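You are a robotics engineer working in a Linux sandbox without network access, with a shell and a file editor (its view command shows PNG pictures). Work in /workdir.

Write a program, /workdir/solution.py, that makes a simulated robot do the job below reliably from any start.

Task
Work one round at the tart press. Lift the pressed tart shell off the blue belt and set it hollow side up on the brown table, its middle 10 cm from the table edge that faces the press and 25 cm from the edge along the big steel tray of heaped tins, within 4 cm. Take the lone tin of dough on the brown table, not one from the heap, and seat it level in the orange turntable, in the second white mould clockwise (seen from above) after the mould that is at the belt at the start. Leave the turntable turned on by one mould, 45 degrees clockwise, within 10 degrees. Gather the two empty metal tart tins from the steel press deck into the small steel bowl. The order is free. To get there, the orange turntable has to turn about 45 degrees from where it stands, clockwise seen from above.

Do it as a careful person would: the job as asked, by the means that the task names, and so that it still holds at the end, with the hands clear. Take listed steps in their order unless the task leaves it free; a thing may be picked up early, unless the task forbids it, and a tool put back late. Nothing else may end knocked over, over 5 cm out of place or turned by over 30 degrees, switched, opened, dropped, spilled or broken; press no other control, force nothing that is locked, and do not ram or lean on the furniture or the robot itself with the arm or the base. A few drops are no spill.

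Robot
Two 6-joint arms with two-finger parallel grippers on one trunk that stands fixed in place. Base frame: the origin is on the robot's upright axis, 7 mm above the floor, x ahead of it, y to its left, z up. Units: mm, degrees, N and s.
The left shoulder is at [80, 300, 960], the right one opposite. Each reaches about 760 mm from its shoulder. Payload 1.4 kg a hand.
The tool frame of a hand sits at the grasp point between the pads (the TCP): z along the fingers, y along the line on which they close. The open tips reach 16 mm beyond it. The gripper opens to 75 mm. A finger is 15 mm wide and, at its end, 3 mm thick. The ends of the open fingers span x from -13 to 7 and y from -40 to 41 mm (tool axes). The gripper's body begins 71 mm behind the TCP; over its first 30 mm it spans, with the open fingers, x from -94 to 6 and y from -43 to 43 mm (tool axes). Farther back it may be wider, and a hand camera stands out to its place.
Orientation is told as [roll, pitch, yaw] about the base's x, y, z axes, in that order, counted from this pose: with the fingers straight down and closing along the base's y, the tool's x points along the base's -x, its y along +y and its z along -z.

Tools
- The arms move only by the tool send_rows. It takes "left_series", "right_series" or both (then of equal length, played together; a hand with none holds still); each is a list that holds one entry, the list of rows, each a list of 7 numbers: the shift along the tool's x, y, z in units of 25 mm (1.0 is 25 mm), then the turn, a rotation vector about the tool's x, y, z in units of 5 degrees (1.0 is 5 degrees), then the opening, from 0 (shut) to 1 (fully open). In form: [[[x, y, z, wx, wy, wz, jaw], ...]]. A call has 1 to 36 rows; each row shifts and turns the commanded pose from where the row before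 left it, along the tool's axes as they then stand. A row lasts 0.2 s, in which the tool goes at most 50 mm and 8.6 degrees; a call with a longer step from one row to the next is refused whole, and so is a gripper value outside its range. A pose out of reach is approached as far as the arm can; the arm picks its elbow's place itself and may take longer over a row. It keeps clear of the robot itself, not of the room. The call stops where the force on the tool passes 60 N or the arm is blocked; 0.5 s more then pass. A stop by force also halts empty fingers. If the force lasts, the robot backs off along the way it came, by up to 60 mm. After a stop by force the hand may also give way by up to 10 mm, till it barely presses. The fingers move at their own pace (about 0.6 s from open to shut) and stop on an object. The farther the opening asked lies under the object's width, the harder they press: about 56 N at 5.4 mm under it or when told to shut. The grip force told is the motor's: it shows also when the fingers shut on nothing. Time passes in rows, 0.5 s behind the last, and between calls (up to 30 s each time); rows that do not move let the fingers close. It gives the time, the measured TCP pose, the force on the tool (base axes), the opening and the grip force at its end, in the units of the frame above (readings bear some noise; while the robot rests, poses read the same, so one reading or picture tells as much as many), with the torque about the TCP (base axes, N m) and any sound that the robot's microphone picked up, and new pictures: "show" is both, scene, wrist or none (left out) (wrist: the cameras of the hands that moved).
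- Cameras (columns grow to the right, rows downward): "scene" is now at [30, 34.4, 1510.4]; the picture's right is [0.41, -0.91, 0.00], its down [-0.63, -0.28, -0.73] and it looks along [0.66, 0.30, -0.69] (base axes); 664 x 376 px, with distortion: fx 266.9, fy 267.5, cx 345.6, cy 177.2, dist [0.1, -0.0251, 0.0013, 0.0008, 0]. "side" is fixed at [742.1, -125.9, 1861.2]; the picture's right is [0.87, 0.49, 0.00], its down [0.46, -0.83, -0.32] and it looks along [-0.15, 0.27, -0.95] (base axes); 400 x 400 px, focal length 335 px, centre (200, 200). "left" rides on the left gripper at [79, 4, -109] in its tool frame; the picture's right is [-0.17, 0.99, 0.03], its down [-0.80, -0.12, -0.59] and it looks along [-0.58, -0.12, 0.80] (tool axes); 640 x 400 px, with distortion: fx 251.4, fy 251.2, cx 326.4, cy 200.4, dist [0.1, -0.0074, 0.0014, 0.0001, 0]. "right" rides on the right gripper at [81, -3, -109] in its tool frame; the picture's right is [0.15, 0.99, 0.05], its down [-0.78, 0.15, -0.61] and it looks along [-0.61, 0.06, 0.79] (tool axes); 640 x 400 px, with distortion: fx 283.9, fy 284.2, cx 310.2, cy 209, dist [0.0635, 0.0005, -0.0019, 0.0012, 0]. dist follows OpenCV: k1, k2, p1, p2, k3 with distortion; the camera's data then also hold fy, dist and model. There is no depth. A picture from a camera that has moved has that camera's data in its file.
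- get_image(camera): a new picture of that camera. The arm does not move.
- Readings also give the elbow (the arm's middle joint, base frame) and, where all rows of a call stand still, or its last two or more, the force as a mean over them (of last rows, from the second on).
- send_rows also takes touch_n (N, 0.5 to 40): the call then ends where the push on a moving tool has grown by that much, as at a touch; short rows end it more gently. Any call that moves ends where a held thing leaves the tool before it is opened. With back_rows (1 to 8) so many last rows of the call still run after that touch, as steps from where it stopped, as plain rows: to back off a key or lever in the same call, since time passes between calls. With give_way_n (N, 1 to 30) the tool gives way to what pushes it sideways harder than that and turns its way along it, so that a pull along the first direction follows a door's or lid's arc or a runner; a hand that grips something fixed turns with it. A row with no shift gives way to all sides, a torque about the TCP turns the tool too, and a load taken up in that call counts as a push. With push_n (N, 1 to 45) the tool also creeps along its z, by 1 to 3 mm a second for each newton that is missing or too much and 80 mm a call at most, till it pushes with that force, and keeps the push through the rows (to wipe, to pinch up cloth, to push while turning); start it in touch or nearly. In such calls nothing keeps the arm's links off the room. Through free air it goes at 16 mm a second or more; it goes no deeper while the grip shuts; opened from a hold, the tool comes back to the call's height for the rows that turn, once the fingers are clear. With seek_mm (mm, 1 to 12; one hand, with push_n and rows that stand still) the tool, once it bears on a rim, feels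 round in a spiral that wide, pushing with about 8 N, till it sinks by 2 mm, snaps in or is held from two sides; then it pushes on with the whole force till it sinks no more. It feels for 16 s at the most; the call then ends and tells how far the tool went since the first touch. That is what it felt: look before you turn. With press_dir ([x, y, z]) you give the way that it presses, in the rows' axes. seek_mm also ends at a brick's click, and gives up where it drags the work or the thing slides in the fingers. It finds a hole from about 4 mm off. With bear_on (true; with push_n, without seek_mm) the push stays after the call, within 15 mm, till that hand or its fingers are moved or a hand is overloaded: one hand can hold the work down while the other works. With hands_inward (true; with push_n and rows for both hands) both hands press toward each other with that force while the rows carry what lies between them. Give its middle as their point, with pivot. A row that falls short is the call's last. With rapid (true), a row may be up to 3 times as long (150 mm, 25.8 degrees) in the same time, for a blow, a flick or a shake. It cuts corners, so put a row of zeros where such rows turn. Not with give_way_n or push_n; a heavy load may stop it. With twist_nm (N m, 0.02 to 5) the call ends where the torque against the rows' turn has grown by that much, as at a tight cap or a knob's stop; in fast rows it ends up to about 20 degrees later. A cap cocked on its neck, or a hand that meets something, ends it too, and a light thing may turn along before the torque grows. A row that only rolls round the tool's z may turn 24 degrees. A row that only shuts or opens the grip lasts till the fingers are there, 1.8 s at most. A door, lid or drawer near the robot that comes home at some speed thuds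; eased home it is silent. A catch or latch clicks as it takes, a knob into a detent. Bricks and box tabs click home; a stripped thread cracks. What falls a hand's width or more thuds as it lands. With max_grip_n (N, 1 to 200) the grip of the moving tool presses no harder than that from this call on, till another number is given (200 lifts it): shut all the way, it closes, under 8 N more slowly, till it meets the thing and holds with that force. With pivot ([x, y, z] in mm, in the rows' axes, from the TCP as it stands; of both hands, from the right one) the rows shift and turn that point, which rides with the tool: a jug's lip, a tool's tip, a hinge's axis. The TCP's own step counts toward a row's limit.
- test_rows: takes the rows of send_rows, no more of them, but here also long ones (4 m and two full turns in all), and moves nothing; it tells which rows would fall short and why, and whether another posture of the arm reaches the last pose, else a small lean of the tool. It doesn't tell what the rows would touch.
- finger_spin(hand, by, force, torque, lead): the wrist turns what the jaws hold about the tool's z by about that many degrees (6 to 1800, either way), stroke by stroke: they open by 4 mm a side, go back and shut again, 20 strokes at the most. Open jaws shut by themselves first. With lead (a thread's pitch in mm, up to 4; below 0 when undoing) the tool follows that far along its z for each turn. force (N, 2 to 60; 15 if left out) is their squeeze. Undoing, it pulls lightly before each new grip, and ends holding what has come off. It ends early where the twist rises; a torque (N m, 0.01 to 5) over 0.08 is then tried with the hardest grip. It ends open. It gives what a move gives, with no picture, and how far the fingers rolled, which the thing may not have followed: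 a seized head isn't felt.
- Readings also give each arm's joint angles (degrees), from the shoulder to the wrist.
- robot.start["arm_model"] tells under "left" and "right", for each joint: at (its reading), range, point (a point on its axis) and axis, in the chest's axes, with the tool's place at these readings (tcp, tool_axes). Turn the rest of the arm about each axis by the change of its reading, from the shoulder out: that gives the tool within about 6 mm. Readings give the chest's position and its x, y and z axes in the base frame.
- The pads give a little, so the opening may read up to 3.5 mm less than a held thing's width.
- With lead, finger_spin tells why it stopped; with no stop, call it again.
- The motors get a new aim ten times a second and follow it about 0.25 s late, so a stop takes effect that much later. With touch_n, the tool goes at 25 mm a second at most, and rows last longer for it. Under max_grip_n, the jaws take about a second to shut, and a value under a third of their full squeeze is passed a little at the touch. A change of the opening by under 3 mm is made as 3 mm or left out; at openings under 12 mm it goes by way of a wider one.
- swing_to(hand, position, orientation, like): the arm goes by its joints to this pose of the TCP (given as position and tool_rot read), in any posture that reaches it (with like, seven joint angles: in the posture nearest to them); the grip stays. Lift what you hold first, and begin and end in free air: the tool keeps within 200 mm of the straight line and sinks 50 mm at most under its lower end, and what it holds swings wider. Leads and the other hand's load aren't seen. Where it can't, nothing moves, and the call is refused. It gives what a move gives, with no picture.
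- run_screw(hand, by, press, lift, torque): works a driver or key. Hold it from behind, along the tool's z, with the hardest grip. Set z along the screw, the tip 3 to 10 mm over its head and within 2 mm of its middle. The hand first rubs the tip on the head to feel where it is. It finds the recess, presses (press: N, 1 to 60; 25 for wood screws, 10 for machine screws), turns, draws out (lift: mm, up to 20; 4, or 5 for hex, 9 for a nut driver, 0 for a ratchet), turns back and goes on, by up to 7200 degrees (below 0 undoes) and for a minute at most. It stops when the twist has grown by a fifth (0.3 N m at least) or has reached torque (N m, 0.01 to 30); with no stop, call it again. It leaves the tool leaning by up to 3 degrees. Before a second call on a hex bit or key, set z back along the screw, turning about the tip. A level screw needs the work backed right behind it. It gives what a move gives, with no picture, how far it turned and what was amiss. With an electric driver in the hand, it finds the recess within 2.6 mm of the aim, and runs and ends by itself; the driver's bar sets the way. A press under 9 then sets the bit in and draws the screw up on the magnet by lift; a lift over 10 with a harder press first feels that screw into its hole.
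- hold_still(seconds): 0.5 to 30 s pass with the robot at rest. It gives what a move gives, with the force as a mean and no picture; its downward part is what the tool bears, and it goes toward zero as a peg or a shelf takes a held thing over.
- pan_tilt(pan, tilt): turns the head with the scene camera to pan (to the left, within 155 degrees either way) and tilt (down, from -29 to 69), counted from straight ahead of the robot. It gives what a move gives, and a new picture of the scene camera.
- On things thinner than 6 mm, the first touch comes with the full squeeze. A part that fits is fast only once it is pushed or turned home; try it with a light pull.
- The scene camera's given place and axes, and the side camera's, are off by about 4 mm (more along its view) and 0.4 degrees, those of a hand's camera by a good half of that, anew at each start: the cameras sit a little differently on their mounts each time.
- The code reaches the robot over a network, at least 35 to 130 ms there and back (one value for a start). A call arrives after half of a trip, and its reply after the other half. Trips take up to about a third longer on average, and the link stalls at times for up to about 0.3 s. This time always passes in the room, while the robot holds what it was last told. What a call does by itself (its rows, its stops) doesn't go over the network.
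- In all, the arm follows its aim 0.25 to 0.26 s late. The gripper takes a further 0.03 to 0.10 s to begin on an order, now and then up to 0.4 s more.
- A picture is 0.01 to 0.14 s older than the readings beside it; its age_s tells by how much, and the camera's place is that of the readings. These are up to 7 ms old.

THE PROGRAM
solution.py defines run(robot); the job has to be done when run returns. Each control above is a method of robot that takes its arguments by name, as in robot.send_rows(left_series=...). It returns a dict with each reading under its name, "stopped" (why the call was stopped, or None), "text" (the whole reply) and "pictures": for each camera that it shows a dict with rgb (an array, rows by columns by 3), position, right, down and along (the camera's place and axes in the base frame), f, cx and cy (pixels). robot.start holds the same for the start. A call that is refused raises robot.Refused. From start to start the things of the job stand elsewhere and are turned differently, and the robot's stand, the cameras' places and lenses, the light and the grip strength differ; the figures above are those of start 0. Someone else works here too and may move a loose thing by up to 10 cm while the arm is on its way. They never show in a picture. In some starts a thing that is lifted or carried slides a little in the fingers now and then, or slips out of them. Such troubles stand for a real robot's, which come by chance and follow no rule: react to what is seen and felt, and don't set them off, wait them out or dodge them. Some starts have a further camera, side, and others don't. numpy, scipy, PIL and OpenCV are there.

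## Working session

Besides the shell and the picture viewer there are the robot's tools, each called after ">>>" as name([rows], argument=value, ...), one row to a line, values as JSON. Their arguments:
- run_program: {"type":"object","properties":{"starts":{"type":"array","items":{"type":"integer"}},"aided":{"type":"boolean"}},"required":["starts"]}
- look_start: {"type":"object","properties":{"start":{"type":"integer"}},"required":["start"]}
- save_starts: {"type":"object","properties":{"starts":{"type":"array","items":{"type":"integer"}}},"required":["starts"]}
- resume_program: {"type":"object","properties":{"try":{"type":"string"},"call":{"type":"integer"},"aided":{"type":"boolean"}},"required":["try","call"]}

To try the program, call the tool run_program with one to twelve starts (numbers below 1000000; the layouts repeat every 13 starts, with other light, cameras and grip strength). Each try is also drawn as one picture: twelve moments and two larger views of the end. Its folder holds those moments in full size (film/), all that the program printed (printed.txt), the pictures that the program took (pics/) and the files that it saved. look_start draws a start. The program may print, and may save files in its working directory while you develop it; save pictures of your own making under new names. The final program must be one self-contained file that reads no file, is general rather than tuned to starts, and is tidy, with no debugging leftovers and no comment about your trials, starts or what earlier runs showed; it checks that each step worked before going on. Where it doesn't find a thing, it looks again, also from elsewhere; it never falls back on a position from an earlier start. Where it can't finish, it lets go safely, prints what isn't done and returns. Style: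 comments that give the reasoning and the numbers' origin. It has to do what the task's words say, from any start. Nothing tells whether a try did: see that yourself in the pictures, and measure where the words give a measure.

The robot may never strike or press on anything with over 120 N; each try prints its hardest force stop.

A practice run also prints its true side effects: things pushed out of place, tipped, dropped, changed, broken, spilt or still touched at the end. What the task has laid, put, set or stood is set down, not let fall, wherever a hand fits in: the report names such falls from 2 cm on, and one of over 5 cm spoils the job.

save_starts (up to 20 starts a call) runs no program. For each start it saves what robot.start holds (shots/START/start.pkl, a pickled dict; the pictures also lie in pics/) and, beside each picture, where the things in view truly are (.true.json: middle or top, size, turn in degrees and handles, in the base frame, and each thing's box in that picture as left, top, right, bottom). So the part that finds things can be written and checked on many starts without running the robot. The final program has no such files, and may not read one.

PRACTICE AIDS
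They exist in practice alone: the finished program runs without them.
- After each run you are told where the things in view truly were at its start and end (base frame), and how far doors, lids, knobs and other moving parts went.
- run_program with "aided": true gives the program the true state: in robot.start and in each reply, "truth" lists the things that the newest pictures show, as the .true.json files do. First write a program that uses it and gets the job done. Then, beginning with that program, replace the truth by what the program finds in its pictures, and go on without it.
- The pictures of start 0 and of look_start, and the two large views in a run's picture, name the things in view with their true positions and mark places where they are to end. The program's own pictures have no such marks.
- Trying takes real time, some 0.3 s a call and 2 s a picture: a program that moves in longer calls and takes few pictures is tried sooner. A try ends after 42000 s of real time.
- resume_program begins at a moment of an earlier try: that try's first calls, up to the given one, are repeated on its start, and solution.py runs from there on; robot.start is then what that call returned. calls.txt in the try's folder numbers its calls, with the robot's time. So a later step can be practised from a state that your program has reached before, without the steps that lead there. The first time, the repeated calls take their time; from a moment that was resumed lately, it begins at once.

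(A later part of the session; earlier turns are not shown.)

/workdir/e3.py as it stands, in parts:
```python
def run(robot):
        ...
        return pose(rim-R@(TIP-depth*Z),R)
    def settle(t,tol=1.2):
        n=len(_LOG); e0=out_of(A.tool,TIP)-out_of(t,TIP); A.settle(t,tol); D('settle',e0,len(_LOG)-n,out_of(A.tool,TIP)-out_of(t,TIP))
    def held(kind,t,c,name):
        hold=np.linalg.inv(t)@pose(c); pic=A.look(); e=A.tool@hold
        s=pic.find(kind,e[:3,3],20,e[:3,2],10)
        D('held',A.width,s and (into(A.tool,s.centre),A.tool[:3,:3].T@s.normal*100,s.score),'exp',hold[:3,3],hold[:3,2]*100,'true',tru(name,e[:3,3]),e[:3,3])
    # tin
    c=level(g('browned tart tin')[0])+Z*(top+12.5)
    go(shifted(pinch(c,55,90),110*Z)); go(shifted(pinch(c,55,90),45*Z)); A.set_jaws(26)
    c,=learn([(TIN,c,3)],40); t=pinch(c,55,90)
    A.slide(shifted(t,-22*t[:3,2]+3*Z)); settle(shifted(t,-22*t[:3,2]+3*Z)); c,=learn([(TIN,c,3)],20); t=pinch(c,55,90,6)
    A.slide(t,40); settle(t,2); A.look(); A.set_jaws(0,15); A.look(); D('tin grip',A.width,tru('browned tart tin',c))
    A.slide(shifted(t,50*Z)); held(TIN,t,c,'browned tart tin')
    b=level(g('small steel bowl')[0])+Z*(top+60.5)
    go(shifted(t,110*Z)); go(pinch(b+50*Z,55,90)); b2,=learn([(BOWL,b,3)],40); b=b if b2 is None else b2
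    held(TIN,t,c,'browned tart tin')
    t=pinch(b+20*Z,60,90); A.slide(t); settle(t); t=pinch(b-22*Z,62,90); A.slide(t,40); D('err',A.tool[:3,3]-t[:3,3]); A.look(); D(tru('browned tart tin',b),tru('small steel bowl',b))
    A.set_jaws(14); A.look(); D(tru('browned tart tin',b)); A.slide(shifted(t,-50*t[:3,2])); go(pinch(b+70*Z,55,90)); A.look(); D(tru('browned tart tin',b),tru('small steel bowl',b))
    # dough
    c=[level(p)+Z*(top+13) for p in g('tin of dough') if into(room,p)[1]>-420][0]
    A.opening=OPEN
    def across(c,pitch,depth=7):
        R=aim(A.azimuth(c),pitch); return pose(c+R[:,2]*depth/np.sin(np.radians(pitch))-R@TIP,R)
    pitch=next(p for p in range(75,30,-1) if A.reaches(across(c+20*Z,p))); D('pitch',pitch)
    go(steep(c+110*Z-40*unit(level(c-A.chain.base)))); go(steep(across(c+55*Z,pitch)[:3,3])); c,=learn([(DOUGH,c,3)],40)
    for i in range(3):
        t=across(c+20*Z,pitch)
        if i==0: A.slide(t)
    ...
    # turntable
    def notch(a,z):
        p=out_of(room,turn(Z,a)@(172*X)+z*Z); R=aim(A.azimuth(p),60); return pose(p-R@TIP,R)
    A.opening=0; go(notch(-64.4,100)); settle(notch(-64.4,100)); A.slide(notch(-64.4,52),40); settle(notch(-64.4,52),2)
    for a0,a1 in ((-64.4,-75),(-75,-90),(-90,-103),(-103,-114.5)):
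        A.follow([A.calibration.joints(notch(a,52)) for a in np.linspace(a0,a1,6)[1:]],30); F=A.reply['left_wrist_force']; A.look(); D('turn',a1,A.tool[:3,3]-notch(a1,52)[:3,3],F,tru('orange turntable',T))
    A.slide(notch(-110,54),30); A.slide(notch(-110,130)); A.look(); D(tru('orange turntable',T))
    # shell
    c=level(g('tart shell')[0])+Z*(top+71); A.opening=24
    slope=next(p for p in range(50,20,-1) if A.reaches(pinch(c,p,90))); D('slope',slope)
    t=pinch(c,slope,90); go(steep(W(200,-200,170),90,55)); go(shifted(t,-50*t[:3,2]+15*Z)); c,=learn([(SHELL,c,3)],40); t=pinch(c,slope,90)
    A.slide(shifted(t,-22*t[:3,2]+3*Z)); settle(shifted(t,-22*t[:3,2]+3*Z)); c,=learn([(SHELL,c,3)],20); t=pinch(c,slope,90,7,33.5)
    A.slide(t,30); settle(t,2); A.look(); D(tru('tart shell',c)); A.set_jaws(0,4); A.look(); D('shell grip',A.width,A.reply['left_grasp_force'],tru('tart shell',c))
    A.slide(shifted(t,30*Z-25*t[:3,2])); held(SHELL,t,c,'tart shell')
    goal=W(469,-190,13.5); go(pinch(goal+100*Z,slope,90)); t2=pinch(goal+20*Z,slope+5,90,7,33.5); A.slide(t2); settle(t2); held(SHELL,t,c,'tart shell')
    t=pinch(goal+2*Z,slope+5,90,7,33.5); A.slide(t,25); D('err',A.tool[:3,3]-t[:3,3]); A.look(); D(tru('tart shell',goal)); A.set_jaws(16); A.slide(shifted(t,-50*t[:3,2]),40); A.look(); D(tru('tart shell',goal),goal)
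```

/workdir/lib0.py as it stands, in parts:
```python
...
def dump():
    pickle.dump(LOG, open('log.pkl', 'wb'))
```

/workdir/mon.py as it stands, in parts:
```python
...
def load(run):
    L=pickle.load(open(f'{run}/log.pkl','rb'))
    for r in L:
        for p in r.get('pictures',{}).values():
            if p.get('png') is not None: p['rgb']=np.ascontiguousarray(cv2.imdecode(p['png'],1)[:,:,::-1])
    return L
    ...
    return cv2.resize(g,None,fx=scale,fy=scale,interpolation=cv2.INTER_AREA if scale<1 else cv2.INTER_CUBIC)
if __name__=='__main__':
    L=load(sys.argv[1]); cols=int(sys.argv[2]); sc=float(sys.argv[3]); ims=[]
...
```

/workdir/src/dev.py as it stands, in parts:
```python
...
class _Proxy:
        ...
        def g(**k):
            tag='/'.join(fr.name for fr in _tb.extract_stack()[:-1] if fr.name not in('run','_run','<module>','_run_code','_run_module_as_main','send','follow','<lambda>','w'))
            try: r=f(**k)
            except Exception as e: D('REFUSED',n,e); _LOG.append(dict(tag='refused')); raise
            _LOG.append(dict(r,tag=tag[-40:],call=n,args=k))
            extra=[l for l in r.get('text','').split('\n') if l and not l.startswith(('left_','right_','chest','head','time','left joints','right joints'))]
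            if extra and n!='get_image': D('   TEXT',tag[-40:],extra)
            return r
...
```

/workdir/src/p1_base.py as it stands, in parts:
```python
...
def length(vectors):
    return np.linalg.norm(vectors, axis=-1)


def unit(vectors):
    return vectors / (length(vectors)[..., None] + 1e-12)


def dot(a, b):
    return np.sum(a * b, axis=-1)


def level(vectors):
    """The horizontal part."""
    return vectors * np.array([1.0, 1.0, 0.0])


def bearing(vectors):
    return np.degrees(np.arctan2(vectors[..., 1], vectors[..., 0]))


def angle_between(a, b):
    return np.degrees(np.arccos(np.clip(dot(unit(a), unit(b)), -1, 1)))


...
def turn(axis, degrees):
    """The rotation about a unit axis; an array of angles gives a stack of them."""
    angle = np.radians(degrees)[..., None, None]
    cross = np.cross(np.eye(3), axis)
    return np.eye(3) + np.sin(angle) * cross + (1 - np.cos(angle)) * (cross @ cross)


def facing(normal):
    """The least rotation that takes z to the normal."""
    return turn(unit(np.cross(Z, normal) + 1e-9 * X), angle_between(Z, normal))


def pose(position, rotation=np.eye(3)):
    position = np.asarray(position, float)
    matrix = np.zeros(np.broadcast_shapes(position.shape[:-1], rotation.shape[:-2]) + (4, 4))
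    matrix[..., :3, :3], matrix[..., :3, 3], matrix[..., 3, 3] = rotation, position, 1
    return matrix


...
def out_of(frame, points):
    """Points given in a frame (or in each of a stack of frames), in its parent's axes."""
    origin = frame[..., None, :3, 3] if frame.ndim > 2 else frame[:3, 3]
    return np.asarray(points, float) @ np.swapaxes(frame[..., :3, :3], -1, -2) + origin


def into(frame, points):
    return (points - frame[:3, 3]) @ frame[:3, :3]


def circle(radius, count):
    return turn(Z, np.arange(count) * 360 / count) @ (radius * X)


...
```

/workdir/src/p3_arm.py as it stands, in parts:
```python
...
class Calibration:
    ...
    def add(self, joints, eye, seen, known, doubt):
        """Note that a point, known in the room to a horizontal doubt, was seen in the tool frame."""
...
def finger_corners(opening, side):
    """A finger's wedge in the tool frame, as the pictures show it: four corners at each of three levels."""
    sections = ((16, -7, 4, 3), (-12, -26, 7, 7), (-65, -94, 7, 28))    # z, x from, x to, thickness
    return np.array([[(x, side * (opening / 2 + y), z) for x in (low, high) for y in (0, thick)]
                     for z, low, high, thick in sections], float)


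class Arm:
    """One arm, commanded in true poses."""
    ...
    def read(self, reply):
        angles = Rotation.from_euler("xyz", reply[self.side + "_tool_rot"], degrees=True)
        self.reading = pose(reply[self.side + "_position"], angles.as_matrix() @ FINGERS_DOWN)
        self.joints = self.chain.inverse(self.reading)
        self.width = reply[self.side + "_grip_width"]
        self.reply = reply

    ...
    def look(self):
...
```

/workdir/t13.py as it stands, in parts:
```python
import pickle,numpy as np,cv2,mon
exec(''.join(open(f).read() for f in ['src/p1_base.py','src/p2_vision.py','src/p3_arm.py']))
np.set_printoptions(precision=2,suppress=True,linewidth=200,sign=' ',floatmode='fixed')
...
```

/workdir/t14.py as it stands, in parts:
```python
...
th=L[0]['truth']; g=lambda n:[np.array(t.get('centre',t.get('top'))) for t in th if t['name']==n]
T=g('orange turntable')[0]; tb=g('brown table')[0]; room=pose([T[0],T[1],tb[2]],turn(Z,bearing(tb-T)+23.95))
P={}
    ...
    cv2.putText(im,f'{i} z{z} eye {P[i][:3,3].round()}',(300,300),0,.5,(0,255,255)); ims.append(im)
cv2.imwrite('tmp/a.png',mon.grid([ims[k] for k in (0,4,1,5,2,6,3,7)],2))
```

```bash
cd /workdir && mkdir -p old && cp src/*.py old/ && cat > src/p2_vision.py <<'EOF'

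# ---------------------------------------------------------------- pictures

@dataclass(frozen=True)
class Line:
    """A circle that shows on a round thing, at some depth under its rim."""
    radius: float
    depth: float
    channel: str
    mark: str    # "bright", "dark" or "outline"


@dataclass(frozen=True)
class Kind:
    """A kind of round thing: a dish that narrows from its rim to its foot."""
    name: str
    radius: float
    foot: float
    height: float
    pastry: bool
    lines: tuple


# The sizes are the equipment's, as measured in calibrated hand pictures.
PIN = Kind("ejector pin", 14.0, 14.0, 0.0, False, (Line(13.95, 0, "grey", "dark"),))
TIN = Kind("empty tin", 35.0, 21.0, 12.5, False,
           (Line(33.2, 0, "grey", "bright"), Line(20.0, 11.0, "grey", "bright")))
DOUGH = Kind("tin of dough", 35.3, 21.0, 13.0, True, (Line(33.8, 0, "blue", "bright"),))
BOWL = Kind("bowl", 50.5, 35.5, 60.5, False, (Line(49.5, 0, "blue", "bright"),))
SHELL = Kind("tart shell", 35.2, 23.0, 13.5, True,
             (Line(35.2, 0, "pastry", "outline"), Line(23.0, 13.5, "pastry", "outline")))


@dataclass
class Sighting:
    """The middle of a rim, the way its hollow faces, and how well it showed (0 to 1)."""
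    centre: np.ndarray
    normal: np.ndarray
    score: float

    @property
    def frame(self):
        return pose(self.centre, facing(self.normal))


class Picture:
    """A picture with its camera's pose and lens."""

    def __init__(self, data, place=None):
        self.place = given_place(data) if place is None else place
        self.focal = np.array([data["f"], data.get("fy", data["f"])])
        self.middle = np.array([data["cx"], data["cy"]])
        self.distortion = data.get("dist", np.zeros(5))
        # Logarithms make edges and hues independent of the exposure; the 12
        # grey levels added keep the grain in dark parts from counting.
        smooth = gaussian_filter(np.asarray(data["rgb"], np.float32), (0.6, 0.6, 0))
        red, green, blue = np.moveaxis(np.log(smooth + 12), -1, 0)
        self.channels = {"grey": (red + green + blue) / 3, "blue": blue,
                         "redness": red - green, "yellowness": green - blue,
                         "pastry": np.clip(green - blue, 0.1, 0.55)}
        self.hidden = np.zeros(red.shape, np.uint8)

    @property
    def eye(self):
        return self.place[:3, 3]

    def pixels(self, points):
        x, y, depth = np.moveaxis(into(self.place, points), -1, 0)
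        x, y = x / np.maximum(depth, 1e-3), y / np.maximum(depth, 1e-3)
        k1, k2, p1, p2, k3 = self.distortion
        r2 = np.minimum(x * x + y * y, 3)    # the polynomial folds back outside the picture
        gain = 1 + r2 * (k1 + r2 * (k2 + r2 * k3)) + 2 * np.clip(p1 * y + p2 * x, -0.1, 0.1)
        return np.stack([x * gain + p2 * r2, y * gain + p1 * r2], -1) * self.focal + self.middle

    def at_height(self, point, height):
        """Where the line of sight through a point has that height."""
        return self.eye + (point - self.eye) * (height - self.eye[2]) / (point - self.eye)[2]

    def values(self, channel, pixels):
        return map_coordinates(self.channels[channel], [pixels[..., 1], pixels[..., 0]],
                               order=1, mode="nearest")

    def colour(self, channel, points):
        return self.values(channel, self.pixels(points))

    def shows(self, points):
        pixels = self.pixels(points)
        inner = np.clip(pixels, 3, np.array(self.hidden.shape[::-1]) - 4)
        column, row = np.moveaxis(np.round(inner).astype(int), -1, 0)
        return (pixels == inner).all(-1) & (self.hidden[row, column] == 0)

    def hide(self, corners):
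        """Leave out what lies behind a convex body."""
        outline = np.clip(self.pixels(corners), -5000, 5000).astype(np.int32)
        cv2.fillConvexPoly(self.hidden, cv2.convexHull(outline), 1)

    def snap(self, pixels, normals, reach, channel, mark):
        """Slide each pixel along its normal to the strongest mark; gives places and strengths."""
        tries = pixels[:, None] + normals[:, None] * np.arange(-reach, reach + 0.1, 0.25)[:, None]

        def contrast(way):
            def at(offset):
                return self.values(channel, tries + offset * way[:, None])

            if mark == "outline":
                return at(-0.7) - at(0.7)
            return (2 * at(0) - at(-1.5) - at(1.5)) * (1 if mark == "bright" else -1)

        # Specks and lines that cross have as much contrast lengthwise, and drop out.
        strength = contrast(normals) - np.abs(contrast(across(normals)))
        return tries[np.arange(len(pixels)), strength.argmax(1)], strength.max(1)

    def rings(self, kind, near, reach, normal, count):
        """The likeliest places for the kind's rim within reach of a point, in the plane through it.

        The picture is laid onto the plane of each line, where that is a circle.
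        The score is 1 when edges run along it all round, 0 on plain or random ground.
        """
        frame, step = pose(near, facing(normal)), kind.radius / 28
        grid = plane_grid(reach + 1.2 * kind.radius, step)
        spokes = plane_grid(33, 1) @ [1, 1j, 0]
        scores, weight = 0, 0
        for line in kind.lines:
            points = out_of(frame, grid - line.depth * Z)
            flat = self.colour(line.channel, points)
            seen = cv2.erode(self.shows(points).astype(np.uint8), np.ones((3, 3)))
            slope = gaussian_filter(flat, 1, order=(0, 1)) + 1j * gaussian_filter(flat, 1, order=(1, 0))
            # Squaring drops the edges' sign; slopes under 1.5 % a step are mostly grain.
            edges = seen * slope ** 2 / (np.abs(slope) ** 2 + 0.015 ** 2)
            band = np.exp(-((np.abs(spokes) - line.radius / step) / 1.5) ** 2 / 2)
            band *= self.unmasked(kind, line, frame, line.radius * unit(plane_grid(33, 1)) - line.depth * Z)
            kernel = band * np.exp(2j * np.angle(spokes))
            scores += cv2.filter2D(edges.real, -1, kernel.real) + cv2.filter2D(edges.imag, -1, kernel.imag)
            weight += band.sum()
        scores *= (length(grid) <= reach) / weight
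        found = []
        for _ in range(count):
            best = grid.reshape(-1, 3)[scores.argmax()]
            found.append(Sighting(out_of(frame, best), normal, scores.max()))
            scores *= length(grid - best) > kind.radius / 4
        return found

    def unmasked(self, kind, line, frame, points):
        """Which of a line's points, given in the dish's frame, the dish itself lets show."""
        eye = into(frame, self.eye)

        def off_axis(depth):
            return length(level(eye + (points - eye) * (eye[2] + depth) / (eye[2] + line.depth)))

        if line.mark != "outline":
            return off_axis(0) < kind.radius - (4 if line.depth else 0)
        return off_axis(0) > kind.radius if line.depth else off_axis(kind.height) > kind.foot

    def refine(self, kind, rough, lean):
        """Fit a dish's place and lean to its lines; the score is the share of them that is found."""
        circles = np.array([circle(line.radius, 72) - line.depth * Z for line in kind.lines])

        def frame(fit):
            return pose(fit[:3], facing(rough.normal) @ turn(X, fit[3]) @ turn(Y, fit[4]))

        def trace(line, points, reach):
            pixels = self.pixels(out_of(frame(fit), points))
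            normals = across(unit(np.roll(pixels, -1, 0) - np.roll(pixels, 1, 0)))
            normals *= np.sign(np.sum(normals * (pixels - pixels.mean(0))))
            marks, strength = self.snap(pixels, normals, reach, line.channel, line.mark)
            in_view = self.shows(out_of(frame(fit), points)) & self.unmasked(kind, line, frame(fit), points)
            return marks, normals, in_view, in_view & (strength > 0.03)

        def misses(trial):
            pixels = dot(self.pixels(out_of(frame(trial), circles[found])) - marks[found], normals[found])
            return np.r_[pixels / 0.7, 3 * trial[3:] / lean]

        fit = np.r_[rough.centre, 0, 0]
        for reach in (5, 3, 2, 1):
            marks, normals, in_view, found = map(np.array, zip(*[
                trace(line, points, reach) for line, points in zip(kind.lines, circles)]))
            if found.sum() < 12 or reach == 1:
                break
            fit = least_squares(misses, fit, loss="cauchy", ftol=1e-3).x
        return Sighting(fit[:3], frame(fit)[:3, 2], found.sum() / max(in_view.sum(), 54))

    def find(self, kind, near, reach, normal=Z, lean=3.0):
        """The kind's dishes within reach of a point, the best first; their size gives their distance."""
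        found = []
        for rough in self.rings(kind, near, reach, normal, count=3 + int(reach / 25)):
            if rough.score > 0.3:
                fine = self.refine(kind, rough, lean)
                if fine.score > 0.5 and self.holds_pastry(kind, fine) == kind.pastry:
                    found.append(fine)
        found.sort(key=lambda sighting: -sighting.score)
        return [one for rank, one in enumerate(found)
                if all(length(one.centre - better.centre) > kind.radius for better in found[:rank])]

    def holds_pastry(self, kind, sighting):
        disc = np.concatenate([circle(share * kind.radius, 16) for share in (0.2, 0.4, 0.6)])
        return np.median(self.colour("yellowness", out_of(sighting.frame, disc))) > 0.35


def across(directions):
    """Picture directions turned by a quarter."""
    return directions[..., ::-1] * [1, -1]


def given_place(data):
    axes = np.array([data["right"], data["down"], data["along"]]).T
    return pose(data["position"], Rotation.from_matrix(axes).as_matrix())


def plane_grid(half, step):
    """A square of points in the plane z = 0, rows along y."""
    ticks = step * np.arange(-int(half / step), int(half / step) + 1)
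    x, y = np.meshgrid(ticks, ticks)
    return np.stack([x, y, 0 * x], -1).astype(float)
EOF
cat > mkbench.py <<'EOF'
"""calibrated poses for logged wrist pictures + true rims -> tmp/bench_*.pkl"""
import sys,pickle,mon,numpy as np
exec(''.join(open(f).read() for f in ['src/p1_base.py','src/p2_vision.py','old/p3_arm.py']))
np.set_printoptions(precision=1,suppress=True,linewidth=200)
KN={'tart shell':(SHELL,6.2),'browned tart tin':(TIN,5.7),'tin of dough':(DOUGH,5.7),'small steel bowl':(BOWL,29.7)}
for run in sys.argv[1:]:
    L=mon.load(run); th=L[0]['truth']; g=lambda n:[np.array(t.get('centre',t.get('top'))) for t in th if t['name']==n]
    T=g('orange turntable')[0]; tb=g('brown table')[0]; room=pose([T[0],T[1],tb[2]],turn(Z,bearing(tb-T)+23.95))
    class Rb:
        start=L[0]
        def get_image(s,camera): return s.r
    rb=Rb(); A=Arm(rb,'left'); items=[]; now=0
    for i,r in enumerate(L):
        if i and 'left' in r.get('pictures',{}):
            if 'left_grip_width' in r: A.width=r['left_grip_width']
            marks=[]
            for t in r.get('truth',[]):
                if t['name']=='orange turntable': now=t.get('now',now)
                if t['name'] in KN and into(room,np.array(t['centre']))[1]>-420: k,dz=KN[t['name']]; marks.append((k.name,np.array(t['centre'])+dz*Z,t.get('tilt',0)))
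            marks+=[(PIN.name,p,0) for p in out_of(room@pose(57.5*Z,turn(Z,-86.9-now)),circle(135,8))]
            items.append((i,r,A.width,marks))
        elif 'left_grip_width' in r: A.width=r['left_grip_width']
    K={k.name:k for k in (PIN,TIN,DOUGH,BOWL,SHELL)}
    for ps in range(2):
        if ps: A.calibration.sightings=[]
        for i,r,w,marks in items:
            rb.r=r; A.width=w; pic=A.look(); tool=A.tool
            for n,P,tilt in marks:
                k=K[n]
                if not pic.shows(P) or unit(pic.eye-P)[2]<.4 or length(pic.eye-P)>(22*k.radius if k is PIN else 400) or (tilt or 0)>4: continue
                s=pic.find(k,P,6 if ps else 40)
                if s and (not ps or length(s[0].centre-P)<10): A.calibration.add(A.joints,A.mount[:3,3],into(tool,s[0].centre),P,.5)
            if not ps and A.calibration.sightings: A.calibration.fit()
        A.calibration.fit()
    print(run,len(A.calibration.sightings),A.calibration.errors)
    out=[]
    for i,r,w,marks in items:
        rb.r=r; A.width=w; pic=A.look(); out.append((i,r['pictures']['left'],pic.place,pic.hidden,marks))
    pickle.dump(out,open('tmp/bench_'+run.split('/')[1]+'.pkl','wb'))
EOF
for r in runs/003_start0 runs/003_start2 runs/003_start8 runs/005_start0; do python3 mkbench.py $r & done; wait; nproc
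cat > bench.py <<'EOF'
import sys,pickle,glob,mon,time,numpy as np
exec(''.join(open(f).read() for f in ['src/p1_base.py','src/p2_vision.py']))
np.set_printoptions(precision=1,suppress=True,linewidth=200)
K={k.name:k for k in (PIN,TIN,DOUGH,BOWL,SHELL)}
def cases(kind,far=None):
    for f in sorted(glob.glob('tmp/bench_*.pkl')):
        for i,d,place,hid,marks in pickle.load(open(f,'rb')):
            pic=Picture(d,place); pic.hidden=hid
            for n,P,tilt in marks:
                if n==kind.name and pic.shows(P+circle(kind.radius,12)).mean()>.6 and unit(pic.eye-P)[2]>.25 and length(pic.eye-P)<(far or (300 if kind is PIN else 420)): yield f[10:-4].replace('start','')+f':{i}',d,pic,P,tilt
def crop(d,pic,kind,P,s,txt):
    c=pic.pixels(P); r=length(pic.pixels(P+circle(kind.radius,12))-c).max()*1.35; k=80/r
    M=np.array([[k,0,80-k*c[0]],[0,k,80-k*c[1]]]); im=cv2.warpAffine(d['rgb'][:,:,::-1],M,(160,160),flags=cv2.INTER_CUBIC); im=np.clip(im*1.3,0,255).astype(np.uint8)
    if s:
        for l in kind.lines:
            pts=circle(l.radius,24)-l.depth*Z
            for p in pic.pixels(out_of(s.frame,pts))[pic.unmasked(kind,l,s.frame,pts)]: cv2.circle(im,tuple(int(round(v)) for v in M@np.r_[p,1]),1,(0,0,255),-1)
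    for j,t in enumerate(txt): cv2.putText(im,t,(1,10+j*146),0,.38,(0,255,0))
    return im
if __name__=='__main__':
    kind=globals()[sys.argv[1]]; rng=np.random.default_rng(0); ims=[]; E=[]; t0=time.time(); n=0
    for name,d,pic,P,tilt in cases(kind):
        f=pic.find(kind,P+rng.normal(0,1,3)*[8,8,3],30,lean=10 if (tilt or 0)>4 else 3); s=f[0] if f else None; n+=1
        dist=length(pic.eye-P); el=np.degrees(np.arcsin(unit(pic.eye-P)[2]))
        if s: ray=unit(P-pic.eye); e=s.centre-P; a=100*dot(e,ray)/dist; l=length(e-dot(e,ray)*ray); E.append((a,l,s.score,el,dist))
        ims.append(crop(d,pic,kind,P,s,[f'{name} d{dist:.0f} e{el:.0f}',f'{a:.1f}% {l:.1f} s{s.score:.2f} l{angle_between(s.normal,Z):.0f}' if s else 'MISS']))
    E=np.array(E); print(n,len(E),'median',np.median(E,0),'mad',1.48*np.median(abs(E-np.median(E,0)),0),'t',(time.time()-t0)/n)
    cv2.imwrite('tmp/a.png',mon.grid(ims[:80],10))
EOF
python3 bench.py TIN
```

```text
runs/003_start8 39 [-0.5 -1.  -0.1  0.3  1.5 -1.8 -0.   0.   0.  -0.  -0.   0.   1.6  0.2 -0.6 -5.6]
runs/003_start0 42 [-0.  -0.  -1.3  3.3  1.1  4.8 -0.   0.  -0.   0.  -0.  -0.   2.6  7.8 -3.8 -8.5]
runs/003_start2 47 [-0.1 -1.1  0.1  1.2 -0.2 -0.6 -0.   0.   0.  -0.  -0.  -0.   1.   3.9  1.5 -6.2]
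runs/005_start0 56 [-0.3 -0.9  0.4  2.5  1.3  4.8 -0.  -0.  -0.  -0.  -0.   0.   2.  11.4 -5.3 -6.8]
2
86 75 median [  0.6   1.6   0.8  43.8 260.5] mad [ 2.8  0.9  0.1 15.3 82.7] t 0.10865647293800532
```

View /workdir/tmp/a.png

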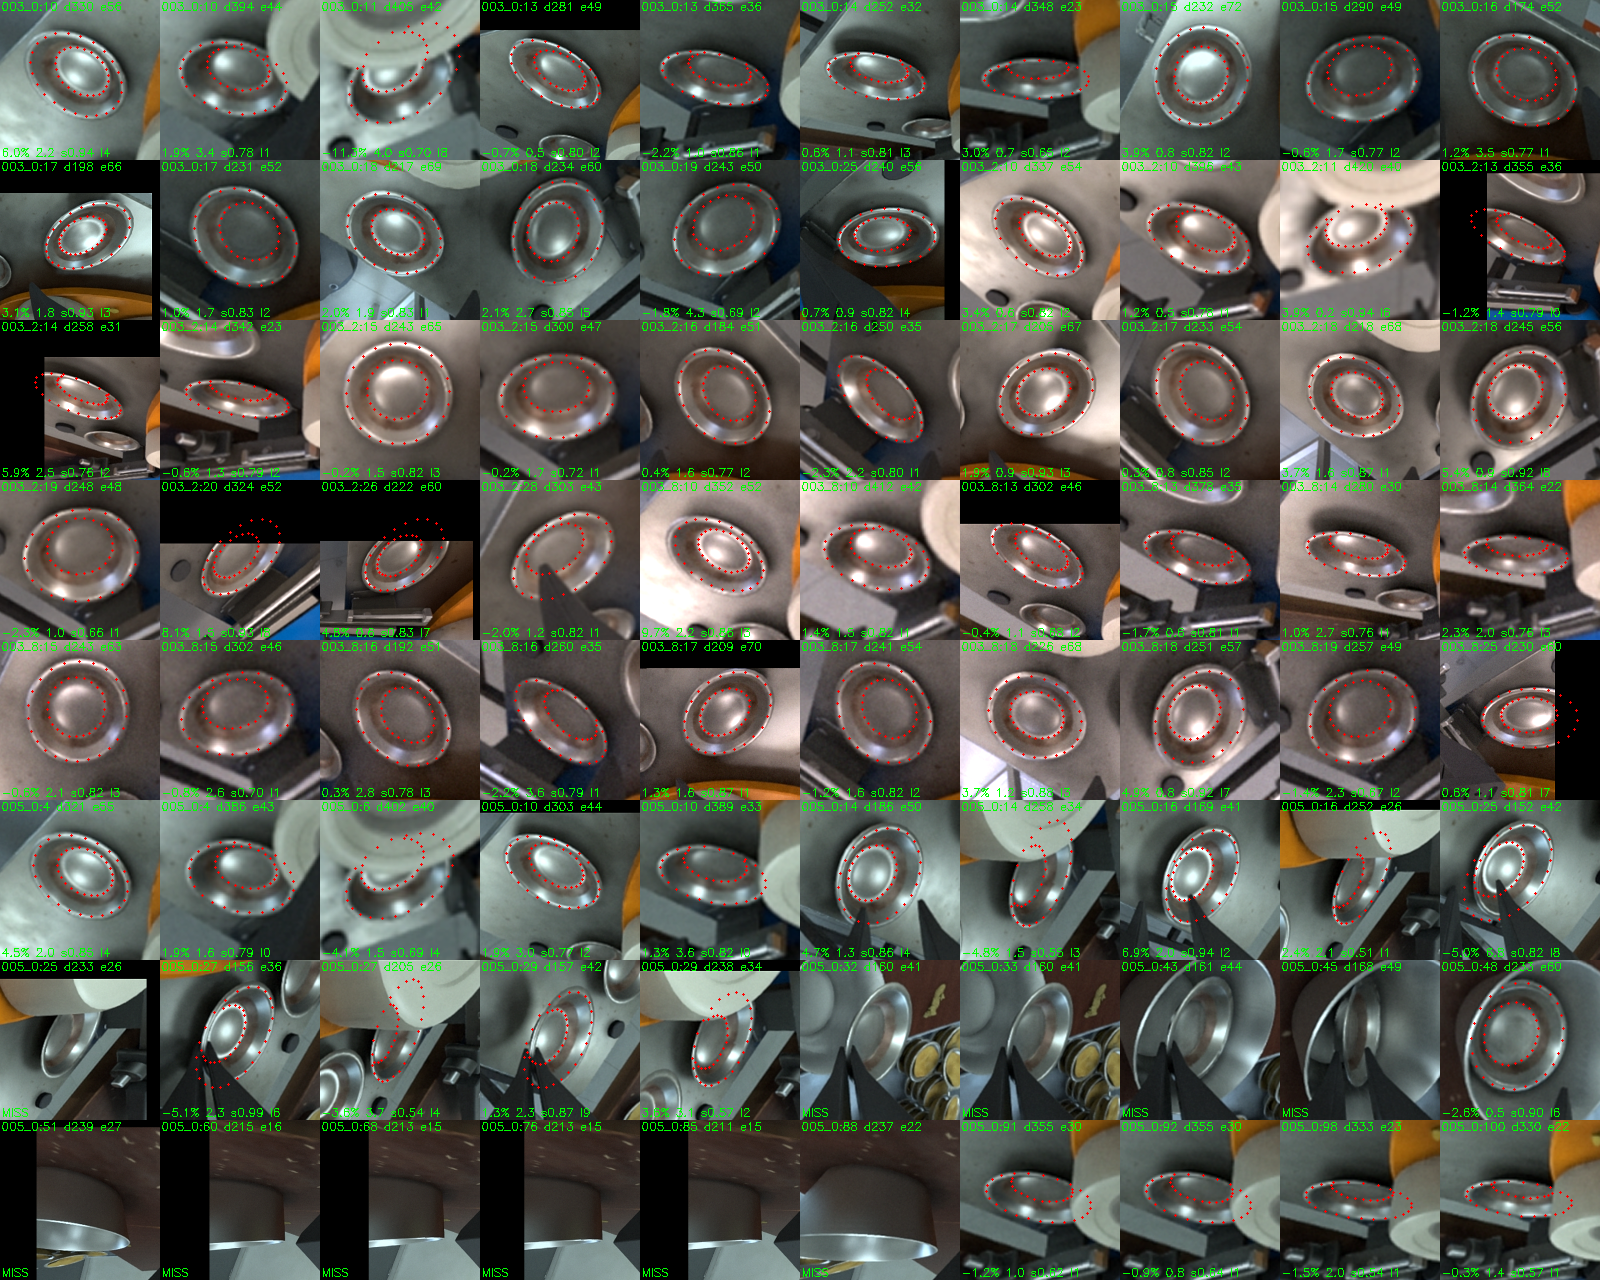

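```bash
cd /workdir && python3 bench.py PIN; for k in DOUGH SHELL BOWL; do python3 bench.py $k; cp tmp/a.png tmp/$k.png; done; python3 -c "
import cv2,numpy as np
cv2.imwrite('tmp/a.png',np.vstack([cv2.imread(f'tmp/{k}.png') for k in ('DOUGH','SHELL','BOWL')]))"
```

```text
86 79 median [  0.2   1.1   1.   40.1 250.2] mad [ 0.8  0.6  0.  15.7 32.4] t 0.12164204065189806
36 36 median [  0.7   2.1   1.   32.4 209.1] mad [ 2.   1.4  0.  12.1 99.7] t 0.143313467502594
29 28 median [  1.2   1.8   0.9  33.1 267.4] mad [ 1.7  1.2  0.2  9.3 83.5] t 0.06893145626988904
15 15 median [  0.6   1.7   1.   38.  247.1] mad [ 0.8  1.4  0.   8.7 76.6] t 0.11349584261576334
```

View /workdir/tmp/a.png

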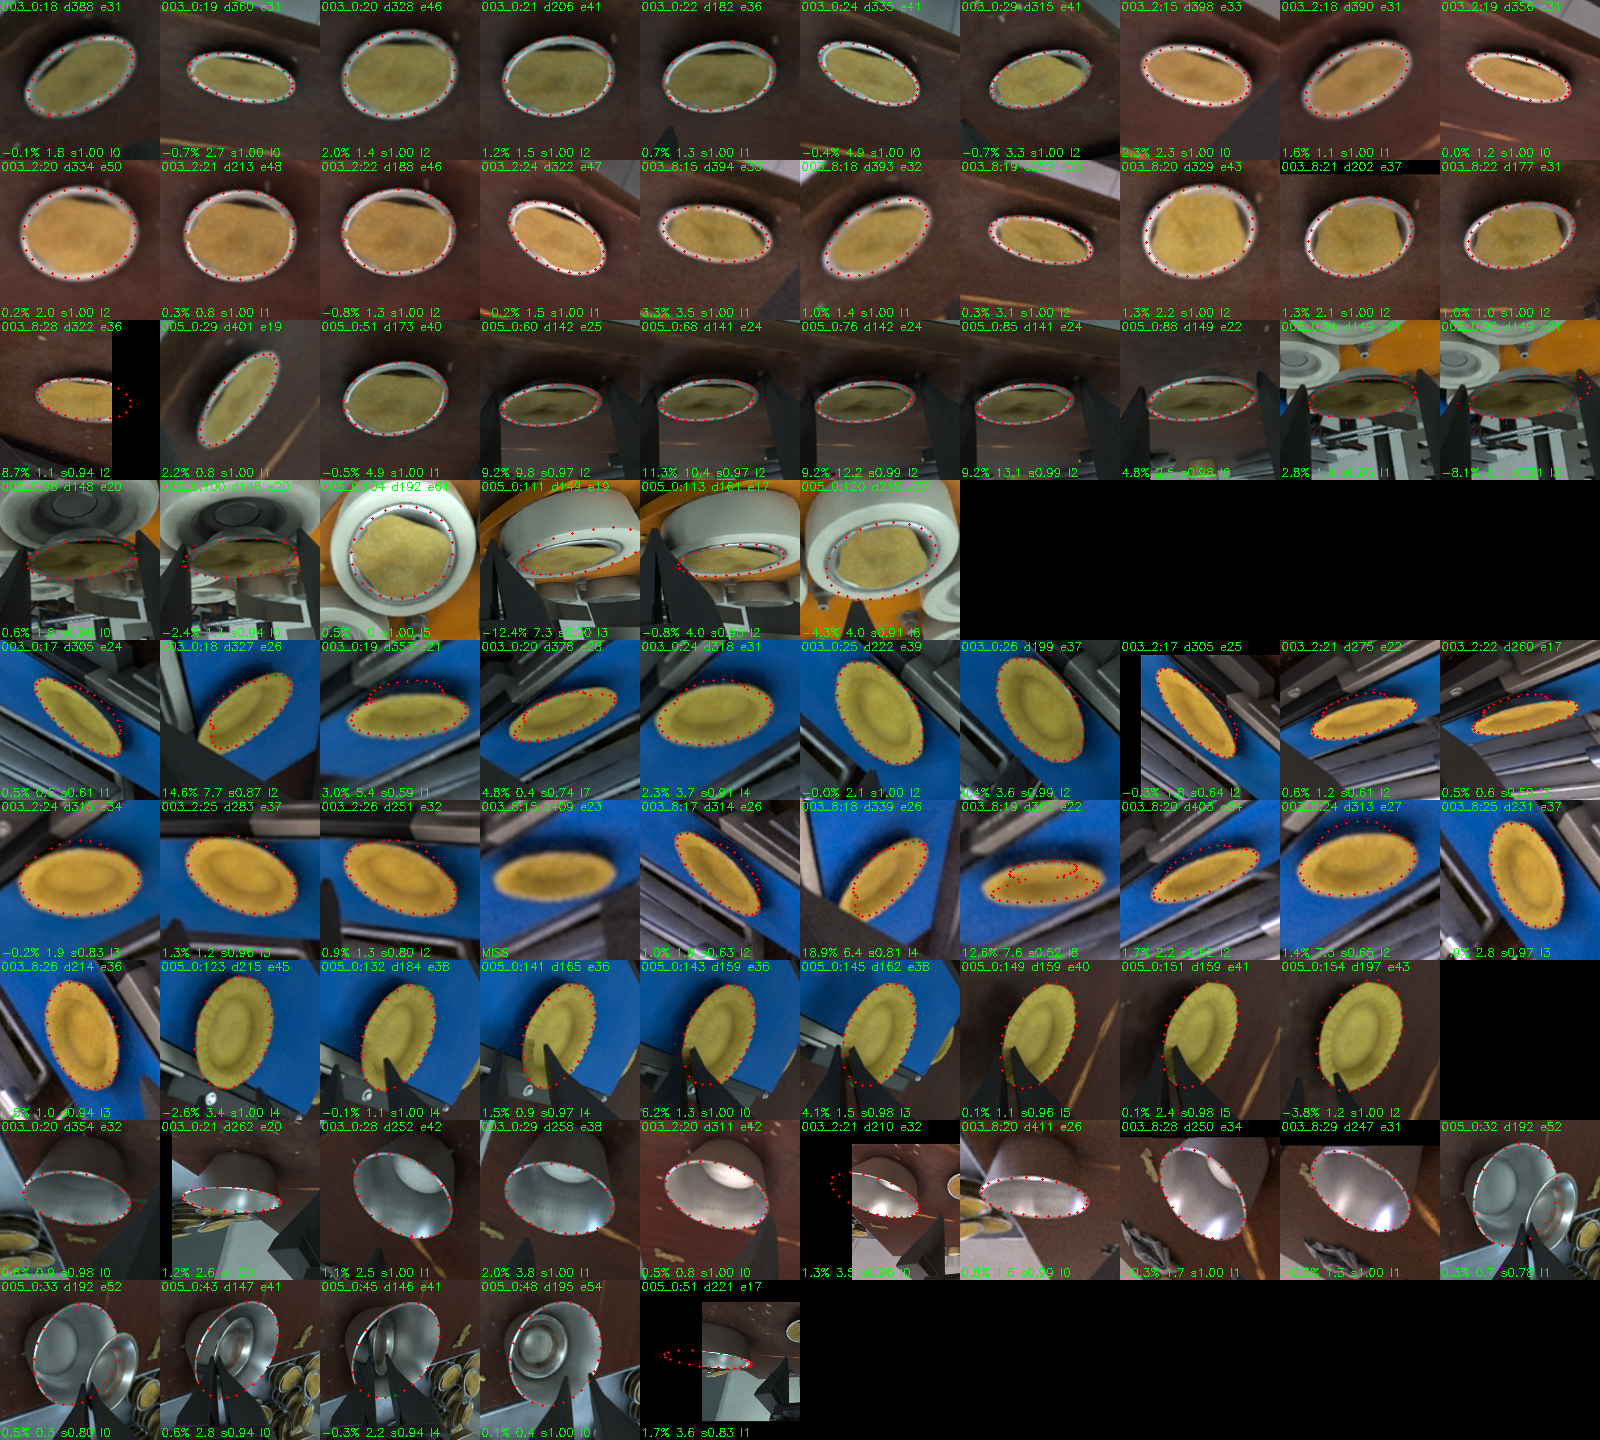

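```bash
cd /workdir
python3 - <<'EOF'
import mon,cv2,numpy as np
ims=[mon.load(f'runs/003_start{k}') for k in (0,2,8)]
ims=[[r for r in L if r['tag']=='head1'][0]['pictures']['scene']['rgb'][:,:,::-1] for L in ims]
cv2.imwrite('tmp/a.png',mon.grid([i[40:340,130:560] for i in ims],2,1.8))
EOF
```

```text
(no output)
```

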